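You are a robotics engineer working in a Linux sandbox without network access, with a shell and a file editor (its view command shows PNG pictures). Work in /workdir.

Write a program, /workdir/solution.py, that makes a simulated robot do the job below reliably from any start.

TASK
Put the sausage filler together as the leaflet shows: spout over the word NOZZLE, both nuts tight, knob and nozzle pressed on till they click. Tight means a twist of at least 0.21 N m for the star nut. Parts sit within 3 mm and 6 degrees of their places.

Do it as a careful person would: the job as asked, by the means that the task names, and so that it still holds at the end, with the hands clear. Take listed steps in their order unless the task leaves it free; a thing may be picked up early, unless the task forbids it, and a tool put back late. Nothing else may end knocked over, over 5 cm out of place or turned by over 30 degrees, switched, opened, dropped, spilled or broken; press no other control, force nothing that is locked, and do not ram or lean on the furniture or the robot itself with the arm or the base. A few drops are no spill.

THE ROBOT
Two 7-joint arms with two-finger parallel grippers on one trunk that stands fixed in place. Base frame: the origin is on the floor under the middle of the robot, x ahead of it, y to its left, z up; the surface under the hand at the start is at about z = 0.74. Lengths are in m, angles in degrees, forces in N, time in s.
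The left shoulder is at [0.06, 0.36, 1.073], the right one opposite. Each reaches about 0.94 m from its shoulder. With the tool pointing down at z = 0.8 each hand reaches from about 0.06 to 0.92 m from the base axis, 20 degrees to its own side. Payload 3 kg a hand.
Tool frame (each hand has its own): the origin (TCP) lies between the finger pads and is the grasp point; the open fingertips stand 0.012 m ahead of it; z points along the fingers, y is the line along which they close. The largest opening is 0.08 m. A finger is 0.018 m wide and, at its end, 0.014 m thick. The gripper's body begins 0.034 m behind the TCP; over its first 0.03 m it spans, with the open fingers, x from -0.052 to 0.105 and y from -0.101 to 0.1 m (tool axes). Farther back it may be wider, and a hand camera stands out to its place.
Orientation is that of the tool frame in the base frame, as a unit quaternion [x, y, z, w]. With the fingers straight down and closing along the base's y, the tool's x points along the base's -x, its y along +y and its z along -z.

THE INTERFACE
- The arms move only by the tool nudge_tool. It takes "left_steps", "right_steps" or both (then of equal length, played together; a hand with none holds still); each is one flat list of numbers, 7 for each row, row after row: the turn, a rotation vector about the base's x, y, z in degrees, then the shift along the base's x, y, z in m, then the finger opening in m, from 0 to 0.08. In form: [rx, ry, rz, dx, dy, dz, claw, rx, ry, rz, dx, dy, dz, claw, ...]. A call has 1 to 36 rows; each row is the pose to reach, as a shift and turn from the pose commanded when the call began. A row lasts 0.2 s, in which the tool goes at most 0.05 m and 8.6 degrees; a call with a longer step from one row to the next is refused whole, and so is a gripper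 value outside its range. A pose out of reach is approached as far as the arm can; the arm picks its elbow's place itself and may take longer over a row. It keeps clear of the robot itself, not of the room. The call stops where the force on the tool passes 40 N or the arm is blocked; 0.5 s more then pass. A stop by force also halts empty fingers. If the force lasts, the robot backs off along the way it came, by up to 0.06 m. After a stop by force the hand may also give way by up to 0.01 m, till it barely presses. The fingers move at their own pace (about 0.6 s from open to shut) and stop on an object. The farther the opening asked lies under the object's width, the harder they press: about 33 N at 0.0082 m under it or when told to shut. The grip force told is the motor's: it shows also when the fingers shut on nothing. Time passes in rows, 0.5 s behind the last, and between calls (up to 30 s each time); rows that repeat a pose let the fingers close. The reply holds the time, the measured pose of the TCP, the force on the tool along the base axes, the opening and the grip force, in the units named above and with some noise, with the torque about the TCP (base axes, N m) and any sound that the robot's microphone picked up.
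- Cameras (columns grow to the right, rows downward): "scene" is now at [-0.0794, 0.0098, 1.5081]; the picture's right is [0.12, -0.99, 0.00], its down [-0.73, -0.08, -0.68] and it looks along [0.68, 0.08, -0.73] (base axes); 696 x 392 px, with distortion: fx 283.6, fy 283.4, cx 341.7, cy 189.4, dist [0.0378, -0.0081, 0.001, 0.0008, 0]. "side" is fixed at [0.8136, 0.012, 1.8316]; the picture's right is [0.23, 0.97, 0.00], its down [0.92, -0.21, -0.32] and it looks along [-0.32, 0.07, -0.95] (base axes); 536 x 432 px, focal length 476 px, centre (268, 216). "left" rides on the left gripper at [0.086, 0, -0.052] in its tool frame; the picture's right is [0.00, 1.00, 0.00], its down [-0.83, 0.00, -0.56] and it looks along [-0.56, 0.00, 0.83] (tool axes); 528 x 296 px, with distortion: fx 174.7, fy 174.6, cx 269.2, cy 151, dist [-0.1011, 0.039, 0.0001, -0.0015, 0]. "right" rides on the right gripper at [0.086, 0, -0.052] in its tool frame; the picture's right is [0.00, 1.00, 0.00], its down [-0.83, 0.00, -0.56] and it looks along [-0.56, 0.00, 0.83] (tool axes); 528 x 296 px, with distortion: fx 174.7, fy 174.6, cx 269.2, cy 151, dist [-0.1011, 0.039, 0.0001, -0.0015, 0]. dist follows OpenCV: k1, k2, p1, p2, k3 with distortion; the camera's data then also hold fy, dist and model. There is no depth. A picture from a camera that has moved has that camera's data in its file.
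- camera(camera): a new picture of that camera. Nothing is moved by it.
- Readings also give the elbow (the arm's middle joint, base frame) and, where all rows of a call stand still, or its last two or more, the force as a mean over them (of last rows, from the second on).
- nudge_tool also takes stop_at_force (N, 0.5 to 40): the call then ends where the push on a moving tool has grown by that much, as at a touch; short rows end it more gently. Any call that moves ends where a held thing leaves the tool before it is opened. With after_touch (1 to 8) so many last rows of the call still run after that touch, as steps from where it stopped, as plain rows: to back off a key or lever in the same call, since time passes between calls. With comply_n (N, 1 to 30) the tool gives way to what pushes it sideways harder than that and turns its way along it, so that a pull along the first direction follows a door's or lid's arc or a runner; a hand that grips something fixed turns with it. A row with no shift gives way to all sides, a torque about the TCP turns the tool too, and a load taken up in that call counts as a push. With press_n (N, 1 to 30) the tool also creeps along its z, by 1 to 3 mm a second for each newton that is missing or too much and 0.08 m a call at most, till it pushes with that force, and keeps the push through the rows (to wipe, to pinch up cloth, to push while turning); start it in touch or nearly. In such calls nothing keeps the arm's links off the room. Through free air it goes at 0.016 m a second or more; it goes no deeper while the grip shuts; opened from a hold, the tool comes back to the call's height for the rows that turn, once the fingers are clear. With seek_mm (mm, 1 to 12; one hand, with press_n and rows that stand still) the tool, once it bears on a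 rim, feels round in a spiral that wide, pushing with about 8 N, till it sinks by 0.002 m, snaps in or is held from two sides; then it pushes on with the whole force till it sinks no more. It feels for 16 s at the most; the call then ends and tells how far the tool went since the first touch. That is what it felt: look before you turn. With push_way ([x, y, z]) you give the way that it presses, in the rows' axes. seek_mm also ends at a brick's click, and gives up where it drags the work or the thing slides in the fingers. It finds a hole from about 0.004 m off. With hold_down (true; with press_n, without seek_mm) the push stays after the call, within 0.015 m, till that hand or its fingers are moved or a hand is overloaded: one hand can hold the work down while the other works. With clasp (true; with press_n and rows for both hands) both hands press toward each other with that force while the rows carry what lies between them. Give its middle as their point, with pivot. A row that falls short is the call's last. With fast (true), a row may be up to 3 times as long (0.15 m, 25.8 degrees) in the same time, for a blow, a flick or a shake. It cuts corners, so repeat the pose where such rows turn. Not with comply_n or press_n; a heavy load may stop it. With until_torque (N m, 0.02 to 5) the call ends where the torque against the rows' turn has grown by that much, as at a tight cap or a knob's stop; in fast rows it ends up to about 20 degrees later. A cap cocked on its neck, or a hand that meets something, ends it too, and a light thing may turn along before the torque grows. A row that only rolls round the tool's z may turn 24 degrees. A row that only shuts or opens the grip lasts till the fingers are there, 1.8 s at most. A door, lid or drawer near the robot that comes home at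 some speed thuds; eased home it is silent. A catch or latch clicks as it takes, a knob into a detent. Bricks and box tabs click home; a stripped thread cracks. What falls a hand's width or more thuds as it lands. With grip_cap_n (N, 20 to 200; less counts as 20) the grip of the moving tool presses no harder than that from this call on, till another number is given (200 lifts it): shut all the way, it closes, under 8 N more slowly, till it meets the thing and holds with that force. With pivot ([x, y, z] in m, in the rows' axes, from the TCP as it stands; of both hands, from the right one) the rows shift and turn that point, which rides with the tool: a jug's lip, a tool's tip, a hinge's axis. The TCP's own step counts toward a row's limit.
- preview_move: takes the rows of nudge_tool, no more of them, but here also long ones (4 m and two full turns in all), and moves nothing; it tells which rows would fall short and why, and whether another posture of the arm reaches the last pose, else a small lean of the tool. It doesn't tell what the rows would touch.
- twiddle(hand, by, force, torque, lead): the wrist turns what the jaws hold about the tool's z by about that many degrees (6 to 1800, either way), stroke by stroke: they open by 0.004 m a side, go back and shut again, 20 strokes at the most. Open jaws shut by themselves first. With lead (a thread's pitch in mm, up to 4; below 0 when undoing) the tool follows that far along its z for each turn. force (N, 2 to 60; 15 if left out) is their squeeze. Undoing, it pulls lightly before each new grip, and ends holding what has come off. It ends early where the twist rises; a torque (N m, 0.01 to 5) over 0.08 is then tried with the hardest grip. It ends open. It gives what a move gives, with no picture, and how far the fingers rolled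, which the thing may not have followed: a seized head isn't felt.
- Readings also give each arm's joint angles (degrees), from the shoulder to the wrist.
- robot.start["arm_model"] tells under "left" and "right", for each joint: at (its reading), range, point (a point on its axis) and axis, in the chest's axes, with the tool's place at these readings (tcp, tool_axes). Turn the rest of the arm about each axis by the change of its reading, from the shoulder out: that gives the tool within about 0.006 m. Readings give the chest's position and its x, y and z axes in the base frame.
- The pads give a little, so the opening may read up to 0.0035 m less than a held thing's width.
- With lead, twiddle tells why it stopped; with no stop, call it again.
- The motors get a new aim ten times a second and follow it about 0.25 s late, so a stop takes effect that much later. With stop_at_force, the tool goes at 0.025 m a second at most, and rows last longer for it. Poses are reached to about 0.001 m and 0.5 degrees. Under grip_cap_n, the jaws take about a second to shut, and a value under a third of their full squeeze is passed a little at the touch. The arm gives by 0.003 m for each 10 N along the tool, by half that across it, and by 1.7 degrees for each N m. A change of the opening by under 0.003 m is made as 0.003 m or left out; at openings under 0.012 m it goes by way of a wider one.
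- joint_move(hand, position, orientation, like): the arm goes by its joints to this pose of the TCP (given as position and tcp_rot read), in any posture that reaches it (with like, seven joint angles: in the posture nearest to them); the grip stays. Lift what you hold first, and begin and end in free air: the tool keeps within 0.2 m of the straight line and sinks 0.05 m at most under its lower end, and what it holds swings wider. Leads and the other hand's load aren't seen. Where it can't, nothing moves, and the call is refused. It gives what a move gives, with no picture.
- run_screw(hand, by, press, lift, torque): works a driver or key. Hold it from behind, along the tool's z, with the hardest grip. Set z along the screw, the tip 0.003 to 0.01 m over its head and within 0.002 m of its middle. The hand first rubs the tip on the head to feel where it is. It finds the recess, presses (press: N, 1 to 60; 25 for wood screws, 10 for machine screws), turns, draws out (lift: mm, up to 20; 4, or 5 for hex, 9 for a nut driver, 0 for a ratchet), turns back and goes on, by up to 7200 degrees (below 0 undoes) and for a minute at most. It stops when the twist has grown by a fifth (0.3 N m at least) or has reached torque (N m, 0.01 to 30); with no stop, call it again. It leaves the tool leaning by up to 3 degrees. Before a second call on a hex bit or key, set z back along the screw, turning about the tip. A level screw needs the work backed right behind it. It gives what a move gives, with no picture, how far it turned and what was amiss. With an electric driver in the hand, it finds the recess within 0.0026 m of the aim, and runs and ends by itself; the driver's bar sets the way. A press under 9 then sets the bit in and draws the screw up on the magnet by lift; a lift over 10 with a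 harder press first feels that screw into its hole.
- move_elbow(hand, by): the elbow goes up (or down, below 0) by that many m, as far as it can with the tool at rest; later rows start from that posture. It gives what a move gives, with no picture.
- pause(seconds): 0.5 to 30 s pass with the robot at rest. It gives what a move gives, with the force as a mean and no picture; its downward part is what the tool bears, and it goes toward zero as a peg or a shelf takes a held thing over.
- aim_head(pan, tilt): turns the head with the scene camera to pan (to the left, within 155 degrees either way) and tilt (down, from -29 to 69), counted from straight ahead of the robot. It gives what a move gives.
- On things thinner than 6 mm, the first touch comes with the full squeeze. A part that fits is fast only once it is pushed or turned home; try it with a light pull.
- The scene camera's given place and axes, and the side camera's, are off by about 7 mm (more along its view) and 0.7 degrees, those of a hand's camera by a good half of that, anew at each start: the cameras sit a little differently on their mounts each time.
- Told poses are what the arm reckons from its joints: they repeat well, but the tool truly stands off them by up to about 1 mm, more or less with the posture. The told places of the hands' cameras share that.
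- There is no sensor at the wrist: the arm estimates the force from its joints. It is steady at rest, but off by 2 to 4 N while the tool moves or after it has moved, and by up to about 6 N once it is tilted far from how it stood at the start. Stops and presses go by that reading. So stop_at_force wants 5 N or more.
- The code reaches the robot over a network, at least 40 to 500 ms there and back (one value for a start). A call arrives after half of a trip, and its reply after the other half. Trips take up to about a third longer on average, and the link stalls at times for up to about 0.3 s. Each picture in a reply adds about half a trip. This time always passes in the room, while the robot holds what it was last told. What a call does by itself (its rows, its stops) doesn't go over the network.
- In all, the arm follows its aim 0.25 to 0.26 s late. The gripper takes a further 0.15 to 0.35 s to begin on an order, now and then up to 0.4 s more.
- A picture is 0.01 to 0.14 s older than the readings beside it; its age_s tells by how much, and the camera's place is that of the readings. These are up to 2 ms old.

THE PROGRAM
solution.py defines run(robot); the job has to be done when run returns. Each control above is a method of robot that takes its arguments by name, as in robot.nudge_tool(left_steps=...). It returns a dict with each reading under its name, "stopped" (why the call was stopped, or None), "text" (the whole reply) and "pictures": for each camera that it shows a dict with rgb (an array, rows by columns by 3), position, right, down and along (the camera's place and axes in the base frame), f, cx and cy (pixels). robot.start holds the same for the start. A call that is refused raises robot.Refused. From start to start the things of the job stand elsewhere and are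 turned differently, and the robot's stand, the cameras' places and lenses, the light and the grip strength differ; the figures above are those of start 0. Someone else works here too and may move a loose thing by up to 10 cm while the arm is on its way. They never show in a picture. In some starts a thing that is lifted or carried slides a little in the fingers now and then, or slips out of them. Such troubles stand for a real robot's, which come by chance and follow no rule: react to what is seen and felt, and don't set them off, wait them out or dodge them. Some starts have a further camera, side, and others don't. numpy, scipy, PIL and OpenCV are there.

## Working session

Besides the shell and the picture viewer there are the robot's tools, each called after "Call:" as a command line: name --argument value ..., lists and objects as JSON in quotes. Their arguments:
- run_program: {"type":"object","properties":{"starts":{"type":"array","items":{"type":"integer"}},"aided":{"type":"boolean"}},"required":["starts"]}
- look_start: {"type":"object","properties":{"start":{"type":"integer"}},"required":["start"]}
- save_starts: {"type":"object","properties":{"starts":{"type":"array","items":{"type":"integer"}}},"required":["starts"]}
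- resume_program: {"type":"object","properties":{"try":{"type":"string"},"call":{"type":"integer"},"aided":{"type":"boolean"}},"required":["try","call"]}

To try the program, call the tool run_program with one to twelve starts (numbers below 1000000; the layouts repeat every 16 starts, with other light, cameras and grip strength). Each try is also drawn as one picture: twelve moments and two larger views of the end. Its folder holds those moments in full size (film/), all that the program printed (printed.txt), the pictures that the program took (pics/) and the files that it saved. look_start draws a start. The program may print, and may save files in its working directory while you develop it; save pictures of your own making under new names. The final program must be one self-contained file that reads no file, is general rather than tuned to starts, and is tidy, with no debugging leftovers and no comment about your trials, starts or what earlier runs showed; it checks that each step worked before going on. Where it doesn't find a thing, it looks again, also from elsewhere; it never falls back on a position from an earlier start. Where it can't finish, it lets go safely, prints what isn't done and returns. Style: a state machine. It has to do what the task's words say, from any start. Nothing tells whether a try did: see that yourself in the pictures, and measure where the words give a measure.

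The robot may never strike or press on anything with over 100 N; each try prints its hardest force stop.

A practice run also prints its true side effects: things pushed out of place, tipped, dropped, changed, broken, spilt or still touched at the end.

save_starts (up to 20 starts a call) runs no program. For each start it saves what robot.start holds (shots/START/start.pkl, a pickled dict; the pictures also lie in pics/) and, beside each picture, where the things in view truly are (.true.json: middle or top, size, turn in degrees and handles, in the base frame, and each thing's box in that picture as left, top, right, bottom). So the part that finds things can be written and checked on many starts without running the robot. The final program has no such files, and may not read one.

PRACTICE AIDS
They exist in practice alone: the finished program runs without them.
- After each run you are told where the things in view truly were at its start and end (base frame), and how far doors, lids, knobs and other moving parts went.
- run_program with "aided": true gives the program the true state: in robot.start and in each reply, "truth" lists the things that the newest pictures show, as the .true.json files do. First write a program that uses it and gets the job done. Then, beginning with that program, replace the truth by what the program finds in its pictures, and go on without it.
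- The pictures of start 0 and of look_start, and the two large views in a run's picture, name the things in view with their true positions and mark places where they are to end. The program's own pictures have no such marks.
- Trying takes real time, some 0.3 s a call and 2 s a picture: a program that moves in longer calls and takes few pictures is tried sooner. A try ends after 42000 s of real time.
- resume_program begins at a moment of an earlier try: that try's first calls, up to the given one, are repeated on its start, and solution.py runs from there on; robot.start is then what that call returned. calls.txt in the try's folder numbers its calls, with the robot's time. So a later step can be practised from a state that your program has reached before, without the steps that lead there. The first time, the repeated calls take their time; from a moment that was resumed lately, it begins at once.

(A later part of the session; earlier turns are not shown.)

```bash
cd /workdir && wc -l src/*.py && cat src/00_head.py src/10_shapes.py src/15_parts.py src/20_view.py
```

```text
   109 src/00_head.py
   169 src/10_shapes.py
    58 src/15_parts.py
   206 src/20_view.py
   141 src/25_calib.py
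   160 src/30_scene.py
   231 src/35_find.py
   200 src/40_arm.py
   330 src/45_plan.py
   337 src/50_worker.py
   656 src/60_job.py
  2597 total
"""Assembles the sausage filler with two arms, guided by the hand cameras and by touch.

Lengths are in metres and angles in degrees; a pose is a 4 x 4 matrix in the base frame.
Every part has its own frame: the origin in the middle of its foot, z along its axis.
"""
import copy
import itertools
import math
from collections import Counter, namedtuple
from enum import Enum, auto

import cv2
import numpy as np
from scipy.spatial import cKDTree
from scipy.spatial.transform import Rotation

MM = 0.001
EX, EY, EZ = np.eye(3)


# ---------------------------------------------------------------- geometry

def unit(v):
    v = np.asarray(v, float)
    return v / np.maximum(np.linalg.norm(v, axis=-1, keepdims=True), 1e-12)


def turn(axis, degrees):
    return Rotation.from_rotvec(unit(axis) * math.radians(degrees)).as_matrix()


def rotvec(matrix):
    return Rotation.from_matrix(matrix).as_rotvec()


def pose(position=(0, 0, 0), rotation=None):
    out = np.eye(4)
    out[:3, 3] = position
    if rotation is not None:
        out[:3, :3] = rotation
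    return out


def rigid(t):
    """The pose without the rounding errors that its rotation has gathered."""
    return pose(t[:3, 3], Rotation.from_matrix(t[:3, :3]).as_matrix())


def inverse(t):
    return pose(-t[:3, :3].T @ t[:3, 3], t[:3, :3].T)


def apply(t, points):
    return np.asarray(points, float) @ t[:3, :3].T + t[:3, 3]


def shifted(t, shift):
    return pose(t[:3, 3] + shift, t[:3, :3])


def raised(t, by):
    return shifted(t, EZ * by)


def turned(t, rotation, about):
    return pose(about + rotation @ (t[:3, 3] - about), rotation @ t[:3, :3])


def spun(t, degrees):
    """The pose turned about its own z."""
    return t @ pose(rotation=turn(EZ, degrees))


def angle(a, b):
    return math.degrees(math.acos(np.clip(unit(a) @ unit(b), -1, 1)))


def turn_between(a, b):
    return math.degrees(np.linalg.norm(rotvec(a[:3, :3] @ b[:3, :3].T)))


def swing(a, b):
    """The shortest rotation that takes direction a to direction b."""
    axis = np.cross(a, b)
    if np.linalg.norm(axis) < 1e-9:
        axis = np.cross(a, EX if abs(unit(a)[0]) < 0.9 else EY)
    return turn(axis, angle(a, b))


def frame_of(y, z):
    return np.array([np.cross(y, z), y, z]).T


def heading(v):
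    return math.degrees(math.atan2(v[1], v[0]))


def level(degrees):
    return np.array([math.cos(math.radians(degrees)), math.sin(math.radians(degrees)), 0.0])


def wrap(degrees, period=360.0):
    return (degrees + period / 2) % period - period / 2


def flat(v):
    return math.hypot(v[0], v[1])


# ---------------------------------------------------------------- shapes

class Lathe:
    """A solid swept round z from a closed profile of (radius, height) in mm, counter-clockwise.

    `outline` gives a section other than a circle, as (x, y) points for radius 1.
    A lathe that is not `solid` only lends its edges, as the rim of a hole does.
    """
    CELL = 0.25 * MM

    def __init__(self, profile, outline=None, frame=None, solid=True, paint=None):
        self.profile = np.array(profile, float) * MM
        self.frame = np.eye(4) if frame is None else frame
        self.back = inverse(self.frame)
        self.solid, self.paint, self.round = solid, paint, outline is None
        if outline is None:
            a = np.linspace(-np.pi, np.pi, 48, endpoint=False)
            outline = np.c_[np.cos(a), np.sin(a)]
        self.outline = np.asarray(outline, float)
        self.low, self.high = self.profile[:, 1].min(), self.profile[:, 1].max()
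        self.reach = self.profile[:, 0].max() * np.linalg.norm(self.outline, axis=1).max()
        dense = np.concatenate([np.linspace(a, b, 40) for a, b in
                                zip(self.outline, np.roll(self.outline, -1, 0))])
        self.scale = np.interp(np.linspace(-np.pi, np.pi, 721), np.arctan2(dense[:, 1], dense[:, 0]),
                               np.linalg.norm(dense, axis=1), period=2 * np.pi)
        cells = np.round((self.profile - [0, self.low]) / self.CELL).astype(np.int32)
        self.mask = np.zeros((cells[:, 1].max() + 1, cells[:, 0].max() + 2), np.uint8)
        cv2.fillPoly(self.mask, [cells], 1)

    def inside(self, points):
        p = apply(self.back, points)
        r = np.hypot(p[..., 0], p[..., 1])
        if not self.round:
            r = r / self.scale[((np.arctan2(p[..., 1], p[..., 0]) + np.pi) * 360 / np.pi).astype(int)]
        col = np.minimum((r / self.CELL + 0.5).astype(int), self.mask.shape[1] - 1)
        row = np.clip(((p[..., 2] - self.low) / self.CELL + 0.5).astype(int), 0, self.mask.shape[0] - 1)
        return (self.mask[row, col] > 0) & (p[..., 2] > self.low) & (p[..., 2] < self.high)

    def blocks(self, points, eye):
        """Which points this solid hides from the eye."""
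        ray = unit(eye - points)
        p, d = apply(self.back, points), ray @ self.back[:3, :3].T
        a = np.maximum(d[:, 0] ** 2 + d[:, 1] ** 2, 1e-9)
        b = (p[:, 0] * d[:, 0] + p[:, 1] * d[:, 1]) / a
        half = np.sqrt(np.maximum(b * b - (p[:, 0] ** 2 + p[:, 1] ** 2 - self.reach ** 2) / a, 0))
        dz = np.where(np.abs(d[:, 2]) < 1e-6, 1e-6, d[:, 2])
        z0, z1 = (self.low - p[:, 2]) / dz, (self.high - p[:, 2]) / dz
        start = np.maximum(np.maximum(-b - half, np.minimum(z0, z1)), 0.0)
        end = np.minimum(-b + half, np.maximum(z0, z1))
        met = np.flatnonzero(end > start + 1e-4)
        hidden = np.zeros(len(points), bool)
        if len(met):
            t = start[met, None] + (end - start)[met, None] * np.linspace(0.02, 0.98, 20)
            hidden[met] = self.inside(points[met, None] + t[..., None] * ray[met, None]).any(1)
        return hidden

    def samples(self, step):
        """Points along the mesh's edges (place, tangent, two face normals, crease) and on its faces."""
        v = np.dstack([self.profile[:, :1] * self.outline[:, 0], self.profile[:, :1] * self.outline[:, 1],
                       np.repeat(self.profile[:, 1:], len(self.outline), 1)])
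        v = apply(self.frame, v)
        up, on = np.roll(v, -1, 0), np.roll(v, -1, 1)
        across = np.cross(np.roll(up, -1, 1) - v, up - on)
        area = np.linalg.norm(across, axis=2) / 2
        normal = unit(across)
        edges = []
        for end, other in ((on, np.roll(normal, 1, 0)), (up, np.roll(normal, 1, 1))):
            a, b, n, m = (x.reshape(-1, 3) for x in (v, end, normal, other))
            length, cos = np.linalg.norm(b - a, axis=1), np.sum(n * m, 1)
            length[(np.linalg.norm(n, axis=1) < 0.5) | (np.linalg.norm(m, axis=1) < 0.5) | (cos > 0.99999)] = 0
            if end is up:
                length = length.reshape(area.shape).T.ravel()
                a, b, n, m = (x.reshape(*area.shape, 3).transpose(1, 0, 2).reshape(-1, 3) for x in (a, b, n, m))
                cos = np.sum(n * m, 1)
            total = np.cumsum(length)
            at = np.arange(step / 2, total[-1], step)
            i = np.searchsorted(total, at)
            share = ((total[i] - at) / length[i])[:, None]
            edges.append(np.c_[b[i] + (a[i] - b[i]) * share, unit(b[i] - a[i]), n[i], m[i], cos[i] < 0.8])
        total = np.cumsum(area.ravel())
        i = np.searchsorted(total, np.arange(0, total[-1], (2 * step) ** 2) + 1e-12)
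        share = (np.arange(len(i)) * 0.618 % 1)[:, None]
        a, b = ((v + on) / 2).reshape(-1, 3), ((up + np.roll(up, -1, 1)) / 2).reshape(-1, 3)
        return np.vstack(edges), np.c_[a[i] + (b[i] - a[i]) * share, normal.reshape(-1, 3)[i]]


class Shape:
    """A rigid part made of lathes, with the edges and faces that a camera can see of it."""

    def __init__(self, lathes, step=1.5 * MM):
        self.lathes = lathes
        sampled = [lathe.samples(step) for lathe in lathes]
        edges = np.vstack([e for e, _ in sampled])
        self.points, self.tangent, self.face_a, self.face_b = (edges[:, k:k + 3] for k in (0, 3, 6, 9))
        self.crease = edges[:, 12] > 0
        self.hole = np.concatenate([np.full(len(e), not lathe.solid) for lathe, (e, _) in zip(lathes, sampled)])
        self.skin = np.vstack([f for lathe, (_, f) in zip(lathes, sampled) if lathe.solid])
        self.painted = np.vstack([f for lathe, (_, f) in zip(lathes, sampled) if lathe.paint] or [self.skin])
        low, high = self.points.min(0), self.points.max(0)
        self.middle, self.radius = (low + high) / 2, np.linalg.norm(high - low) / 2
        self.cloud = self.points[np.unique(np.round(self.points / (4 * MM)), axis=0, return_index=True)[1]]
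        self.low, self.high = low, high

    def blocks(self, points, eye):
        hidden = np.zeros(len(points), bool)
        for lathe in self.lathes:
            if lathe.solid:
                hidden |= lathe.blocks(points, eye)
        return hidden

    def contour(self, eye, most):
        """Points and tangents of the edges seen from the eye, and which of them are silhouette."""
        ray = eye - self.points
        a, b = np.sum(ray * self.face_a, 1) > 0, np.sum(ray * self.face_b, 1) > 0
        i = np.flatnonzero((a != b) | (self.crease & a))
        i = i[::max(1, round(len(i) / most))]
        lifted = self.points[i] + 0.5 * MM * (unit(self.face_a[i] + self.face_b[i]) + unit(ray[i]))
        i = i[~self.blocks(lifted, eye)]
        return self.points[i], self.tangent[i], (a != b)[i] & ~self.hole[i]


def in_sight(points, eye, others):
    """Which points none of the other (shape, pose)s hides from the eye."""
    seen = np.ones(len(points), bool)
    for shape, place in others:
        i = np.flatnonzero(seen)
        ray, to = unit(eye - points[i]), apply(place, shape.middle) - points[i]
< truncated lines 282-302 >
...mbers[:k] + self.members[k + 1:])
            found.append((points[seen], tangents[seen] @ place[:3, :3].T, rim[seen]))
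        return tuple(np.concatenate(column) for column in zip(*found))


def ring(inner, outer, low, high):
    return [(inner, low), (outer, low), (outer, high), (inner, high)]


def rounded(half_x, half_y, corner):
    """A rectangle with rounded corners, for a lathe of radius half_x."""
    out = []
    for k, (sx, sy) in enumerate(((1, 1), (-1, 1), (-1, -1), (1, -1))):
        a = np.radians(90 * k + np.linspace(0, 90, 7))
        out.append(np.c_[sx * (half_x - corner) + corner * np.cos(a), sy * (half_y - corner) + corner * np.sin(a)])
    return np.vstack(out) / half_x


def at_mm(x, y, z=0.0, rotation=None):
    return pose(np.array([x, y, z]) * MM, rotation)


def lobes(count, depth):
    a = np.linspace(-np.pi, np.pi, 60, endpoint=False)
    r = 1 - depth * (1 - np.cos(count * a)) / 2
    return np.c_[r * np.cos(a), r * np.sin(a)]


ROD_Y = 55.0
PLATE_TOP = 14 * MM
BOWL = Lathe([(0, 0), (28, 0), (28, 29), (34.2, 32.4), (34.5, 47), (32.6, 47), (30.5, 42), (30.5, 33.5),
              (22.2, 33.5), (22.2, 31), (7.6, 13), (0, 13)], paint=True)
SPOUT = Lathe([(6, 27), (10, 27), (10, 38), (8.5, 38), (8.5, 55.5), (6, 55.5)], frame=at_mm(0, 0, 18.5, turn(EY, -90)))
SHAPES = {
    "stand": Shape([Lathe(ring(0, 54.8, 3, 14.3), rounded(55, 90, 14), paint=True),
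                    Lathe(ring(29.8, 35.2, 14, 19))]
                   + [Lathe(ring(0, 3.9, 20, 188), frame=at_mm(0, y)) for y in (-ROD_Y, ROD_Y)], 3 * MM),
    "head": Shape([BOWL, SPOUT], 2 * MM),
    "bowl": Shape([BOWL], 4 * MM),
    "spout": Shape([SPOUT]),
    "ring": Shape([Lathe(ring(22.6, 30, 0, 5))], 2 * MM),
    "barrel": Shape([Lathe(ring(26.7, 29.9, 0, 105))], 3 * MM),
    "plunger": Shape([Lathe(ring(0, 26, 0.5, 15), paint=True), Lathe(ring(0, 4.9, 15, 167))], 2 * MM),
    "rod": Shape([Lathe(ring(0, 4.9, 15, 167))], 2 * MM),
    "bar": Shape([Lathe(ring(0, 18, 0, 12), rounded(18, 70, 7))]
                 + [Lathe(ring(0, r, 11.9, 12), frame=at_mm(0, y), solid=False)
                    for y, r in ((-ROD_Y, 5), (0, 10.5), (ROD_Y, 5))], 2 * MM),
    "bush": Shape([Lathe([(5.4, 0), (9.7, 0), (9.9, 10), (14, 10), (14, 20), (5.4, 20)])], 1.2 * MM),
    "nut": Shape([Lathe([(0, 8), (14.5, 8), (16.7, 10), (16.7, 20.3), (15, 22), (0, 22)], lobes(5, 0.18), paint=True),
                  Lathe(ring(4, 8, 0, 8))], 1.2 * MM),
    "knob": Shape([Lathe([(5, 0), (12, 0), (12, 7), (20.3, 14.5), (22, 18.5), (22, 22.5), (20.5, 25.8), (17, 28), (11, 29.5), (0, 30), (0, 15),
                          (5, 15)])]),
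    "nozzle": Shape([Lathe([(9.2, 0), (13, 0), (13, 19.4), (8.3, 43), (6.8, 85.2), (5.1, 85.2), (6, 43), (9.2, 20)])]),
    "holder": Shape([Lathe(ring(13.4, 20.7, 0, 12))]),
    "ring rests": Shape([Lathe(ring(0, 35, 0, 8), rounded(35, 3, 0.5), at_mm(0, y)) for y in (-12, 12)], 2 * MM),
    "bar rests": Shape([Lathe(ring(0, 32, 0, 14), rounded(32, 3, 0.5), at_mm(0, y)) for y in (-42, 42)], 2 * MM),
    "board": Shape([Lathe(ring(0, 160, -12, 0), rounded(160, 430, 14))], 8 * MM),
    "leaflet": Shape([Lathe(ring(0, 100, -210, 210), [(0.965, -0.88), (0, 1.77), (-0.965, -0.88)],
                            at_mm(0, 0, 88, turn(EX, 90)))], 8 * MM),
}

# How each loose part looks: its tone (see tones_of), the tone's spread, and the tilts at which it can rest.
Looks = namedtuple("Looks", "tone spread rests")
LOOKS = {
    "stand": Looks((-0.2, 0.85, -0.03), (0.4, 0.3, 0.15), (0,)),
    "bar": Looks((-0.28, 0.74, 0.0), (0.35, 0.2, 0.12), (0,)),
    "ring": Looks((-0.08, 0.57, -0.57), (0.3, 0.14, 0.17), (0,)),
    "head": Looks((0.0, 0.05, -0.06), (0.4, 0.08, 0.1), (0, 85, 180)),
    "barrel": Looks((-0.6, 0.06, -0.07), (0.4, 0.14, 0.17), (0, 90)),
    "plunger": Looks((0.3, 0.06, -0.11), (0.25, 0.08, 0.11), (0, 98)),
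    "nozzle": Looks((0.45, 0.05, -0.09), (0.22, 0.08, 0.09), (95, 105, 0)),
    "holder": Looks((-0.15, 0.02, 0.0), (0.35, 0.07, 0.07), (0,)),
    "knob": Looks((0.0, 0.28, -0.39), (0.3, 0.1, 0.14), (0, 60, 130, 180)),
    "bush": Looks((-0.23, 0.25, -0.82), (0.5, 0.13, 0.33), (0, 65, 90, 180)),
    "nut": Looks((-0.6, 0.08, -0.04), (0.35, 0.15, 0.16), (0, 60, 90, 180)),
}
LYING = {"barrel": 90.0, "nozzle": 95.5}
PERIOD = {"head": 360.0, "bar": 180.0, "nut": 72.0}


# ---------------------------------------------------------------- pictures

def sample(image, uv):
    shape = uv.shape[:-1]
    if uv.size == 0:
        return np.zeros(shape + image.shape[2:], np.float32)
    uv = uv.reshape(-1, 2).astype(np.float32)
    pad = -len(uv) % 256
    grid = np.vstack([uv, np.zeros((pad, 2), np.float32)]).reshape(-1, 256, 2)
    out = cv2.remap(image, grid, None, cv2.INTER_LINEAR, borderMode=cv2.BORDER_CONSTANT)
    return out.reshape(len(uv) + pad, -1)[:len(uv)].reshape(shape + image.shape[2:])


def tones_of(rgb):
    """Colours as log brightness, log red to green and log blue to green."""
    r, g, b = np.moveaxis(np.float32(rgb) + 8, -1, 0)
    return np.log(np.stack([(r + g + b) / 3, r / g, b / g], -1))


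class View:
    """One picture with its camera, and the hand that carried it, if any."""

    def __init__(self, picture, mount=None, opening=None, grey=(0.0, 0.0, 0.0)):
        self.rgb = np.ascontiguousarray(picture["rgb"][..., :3])
        self.size = np.array(self.rgb.shape[1::-1])
        self.told_focal = np.array([picture["f"], picture.get("fy", picture["f"])], float)
        self.centre = np.array([picture["cx"], picture["cy"]], float) - 0.5
        self.dist = np.array(picture.get("dist", np.zeros(5)), float)
        u, _, vt = np.linalg.svd(np.array([picture["right"], picture["down"], picture["along"]], float).T)
        self.told = pose(picture["position"], u @ vt)
        self.opening, self.grey = opening, np.array(grey, np.float32)
        self.tool = None if opening is None else self.told @ inverse(CAMERA)
        self.carried = []
        self._tensor = self._clear = None
        self.remount(np.zeros(7) if mount is None else mount)

    def remount(self, mount):
        """Corrects the told camera by a shift and a turn in its own axes and a share of its focal length."""
        self.pose = self.told @ pose(mount[:3], Rotation.from_rotvec(mount[3:6]).as_matrix())
        self.focal = self.told_focal * (1 + mount[6])
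        self.eye = self.pose[:3, 3]

    def project(self, points):
        p = (points - self.eye) @ self.pose[:3, :3]
        ahead = p[..., 2] > 0.01
        x, y = (np.clip(p[..., k] / np.where(ahead, p[..., 2], 1.0), -3, 3) for k in (0, 1))
        k1, k2, p1, p2, k3 = self.dist
        rr = x * x + y * y
        radial = 1 + rr * (k1 + rr * (k2 + rr * k3))
        uv = np.stack([x * radial + 2 * p1 * x * y + p2 * (rr + 2 * x * x),
                       y * radial + p1 * (rr + 2 * y * y) + 2 * p2 * x * y], -1) * self.focal + self.centre
        uv[~ahead | (rr > 4.5)] = -999.0
        return uv

    def shows(self, uv, margin=3):
        return np.all((uv > margin) & (uv < self.size - 1 - margin), -1)

    def rays(self, uv):
        """Directions through these pixels, in the camera's own axes, with z = 1."""
        lens = np.array([[self.focal[0], 0, self.centre[0]], [0, self.focal[1], self.centre[1]], [0, 0, 1]])
        xy = cv2.undistortPointsIter(np.asarray(uv, float).reshape(-1, 1, 2), lens, self.dist, None, None,
                                     (cv2.TERM_CRITERIA_COUNT, 30, 0)).reshape(-1, 2)
        return np.c_[xy, np.ones(len(xy))]

    @property
    def tensor(self):
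        """The colour gradient's outer product relative to the local brightness, at twice the resolution."""
        if self._tensor is None:
            big = cv2.resize(self.rgb.astype(np.float32), None, fx=2, fy=2, interpolation=cv2.INTER_CUBIC)
            r, g, b = cv2.split(big)
            grey = cv2.GaussianBlur((r + g + b) / 3, (0, 0), 1.1)
            gain = 1 / (cv2.GaussianBlur(grey, (0, 0), 5) + 30)
            out = np.zeros(big.shape, np.float32)
            for channel in (grey, cv2.GaussianBlur(r - b, (0, 0), 1.6) * 0.8,
                            cv2.GaussianBlur(g - (r + b) / 2, (0, 0), 1.6) * 0.8):
                gx, gy = (cv2.Sobel(channel, cv2.CV_32F, dx, 1 - dx) * gain / 4 for dx in (1, 0))
                out += cv2.merge([gx * gx, gx * gy, gy * gy])
            self._tensor = out
        return self._tensor

    @property
    def clear(self):
        """The picture's pixels that the fingers leave free."""
        if self._clear is None:
            uv = np.dstack(np.meshgrid(*(np.arange(1.5, n, 4) for n in self.size)))
            hidden = self.behind_fingers(apply(self.pose, self.rays(uv))).reshape(uv.shape[:2])
            free = cv2.erode(np.float32(~hidden), np.ones((3, 3)))
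            self._clear = cv2.resize(free, tuple(int(n) for n in self.size))
        return self._clear

    def tones(self, points):
        """The tones at these points, less that of the board's grey."""
        return tones_of(sample(self.rgb, self.project(points))) - self.grey

    def edge(self, uv, normal):
        """How strong an edge runs through each pixel across the given normal."""
        j = sample(self.tensor, uv * 2 + 0.5)
        nx, ny = normal[..., 0], normal[..., 1]
        across = j[..., 0] * nx * nx + 2 * j[..., 1] * nx * ny + j[..., 2] * ny * ny
        return np.sqrt(np.maximum(3 * across - 2 * (j[..., 0] + j[..., 2]), 0))

    def behind_fingers(self, points):
        hidden = np.zeros(len(points), bool)
        if self.tool is None:
            return hidden
        back = inverse(self.tool)
        p, eye = apply(back, points), apply(back, self.eye)
        for side in (1, -1):
            for (y0, z0), (y1, z1), thick, half in FINGER_LINKS:
                along = unit([0, side * (y1 - y0), z1 - z0])
                axes = np.array([EX, np.cross(along, EX), along])
                middle = np.array([0, side * (self.opening / 2 + (y0 + y1) / 2), (z0 + z1) / 2])
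                extent = np.array([half, thick / 2, math.hypot(y1 - y0, z1 - z0) / 2])
                a, d = (p - middle) @ axes.T, (eye - p) @ axes.T + 1e-9
                t0, t1 = (-extent - a) / d, (extent - a) / d
                hidden |= np.maximum(np.minimum(t0, t1).max(1), 0) < np.minimum(np.maximum(t0, t1).min(1), 1)
        return hidden

    def sees(self, points, others=()):
        """Which points lie in the picture, hidden neither by the hand and its load nor by the other (shape, pose)s."""
        seen = self.shows(self.project(points)) & ~self.behind_fingers(points)
        seen[seen] = in_sight(points[seen], self.eye, [*self.carried, *others])
        return seen

    def normals(self, points, tangents):
        uv = self.project(points)
        along = self.project(points + tangents * 1e-4) - uv
        return uv, unit(along[:, ::-1] * [1, -1])

    def match(self, uv, normal, reach):
        """Offsets along the normals to the best edges nearby, and how far each may be trusted."""
        step = 0.5 if reach > 2 else 0.25
        offsets = np.arange(-reach - step, reach + 1.5 * step, step)
        strength = self.edge(uv[:, None] + offsets[:, None] * normal[:, None], normal[:, None])
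        left, mid, right = strength[:, :-2], strength[:, 1:-1], strength[:, 2:]
        merit = mid / (mid + EDGE) * ((mid >= left) & (mid > right))
        merit = merit ** 2 * np.exp(-0.5 * (offsets[1:-1] / (0.6 * reach)) ** 2)
        rows, k = np.arange(len(uv)), merit.argmax(1)
        left, mid, right = left[rows, k], mid[rows, k], right[rows, k]
        fine = np.clip((right - left) / np.maximum(2 * (2 * mid - left - right), 1e-9), -0.5, 0.5)
        return offsets[k + 1] + fine * step, (mid / (mid + EDGE)) ** 2 * (merit[rows, k] > 0)


EDGE = 0.05
CAMERA = pose([0.0863, 0.0, -0.052], np.array([EY, unit([-0.827, 0, -0.5622]), unit([-0.5622, 0, 0.827])]).T)
FINGER_LINKS = [((0.0070, -0.0087), (0.0070, 0.0115), 0.0156, 0.0098),
                ((0.0120, -0.0055), (0.0240, -0.0295), 0.0080, 0.0110),
                ((0.0130, -0.0255), (0.0130, -0.0435), 0.0280, 0.0110)]


def outline_in(view, shape, place, others, most):
    """The part's edges that this view shows: points, pixels, normals and which are silhouette."""
    points, tangents, rim = shape.contour(apply(inverse(place), view.eye), most)
    points, tangents = apply(place, points), tangents @ place[:3, :3].T
    keep = view.sees(points, others) & (np.abs(np.sum(unit(view.eye - points) * tangents, 1)) < 0.97)
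    return (points[keep], *view.normals(points[keep], tangents[keep]), rim[keep])


def leeway(shift, degrees, axes=None):
    """The information matrix of a pose known to these spreads along and about the axes."""
    spread = np.r_[np.broadcast_to(shift, 3), np.radians(np.broadcast_to(degrees, 3))]
    frame = np.kron(np.eye(2), np.eye(3) if axes is None else axes)
    return frame @ np.diag(spread ** -2.0) @ frame.T


def fit(shape, guess, views, prior, others=(), reaches=(5, 4, 3, 2, 1.5, 1.2), most=240, pivot=None):
    """Moves the part from the guess till its edges lie on those in the views."""
    pivot = shape.middle if pivot is None else pivot
    place = guess
    for reach in reaches:
        centre = apply(place, pivot)
        away = np.r_[centre - apply(guess, pivot), rotvec(place[:3, :3] @ guess[:3, :3].T)]
        rows, misses, trusts = [], [], []
        for view in views:
            points, uv, normal, _ = outline_in(view, shape, place, others, most)
            if len(points) < 6:
                continue
            miss, trust = view.match(uv, normal, reach)
            slope = np.stack([np.sum((view.project(points + 1e-4 * e) - uv) * normal, 1) for e in np.eye(3)], 1) * 1e4
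            rows.append(np.c_[slope, np.cross(points - centre, slope)])
            misses.append(miss)
            trusts.append(trust)
        if not rows:
            break
        rows, misses, trusts = np.vstack(rows), np.concatenate(misses), np.concatenate(trusts)
        step = np.zeros(6)
        for _ in range(4):
            weight = trusts / (1 + ((misses - rows @ step) / (0.35 * reach)) ** 2) / max(reach / 1.5, 1) ** 2
            step = np.linalg.solve(rows.T * weight @ rows + prior, rows.T * weight @ misses - prior @ away)
        place = shifted(turned(place, Rotation.from_rotvec(step[3:]).as_matrix(), centre), step[:3])
    return rigid(place)


def agreement(shape, place, views, others=(), most=240):
    """From 0 to 1: how much of the part's visible edge lies on edges in the views."""
    total = count = 0.0
    for view in views:
        points, uv, normal, rim = outline_in(view, shape, place, others, most)
        if len(points):
            miss, trust = view.match(uv, normal, 1.5)
            weight = np.where(rim, 1.0, 0.5)
            total += np.sum(weight * np.sqrt(trust) * np.exp(-0.5 * (miss / 0.8) ** 2))
            count += weight.sum()
    return total / (count + 5)
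```

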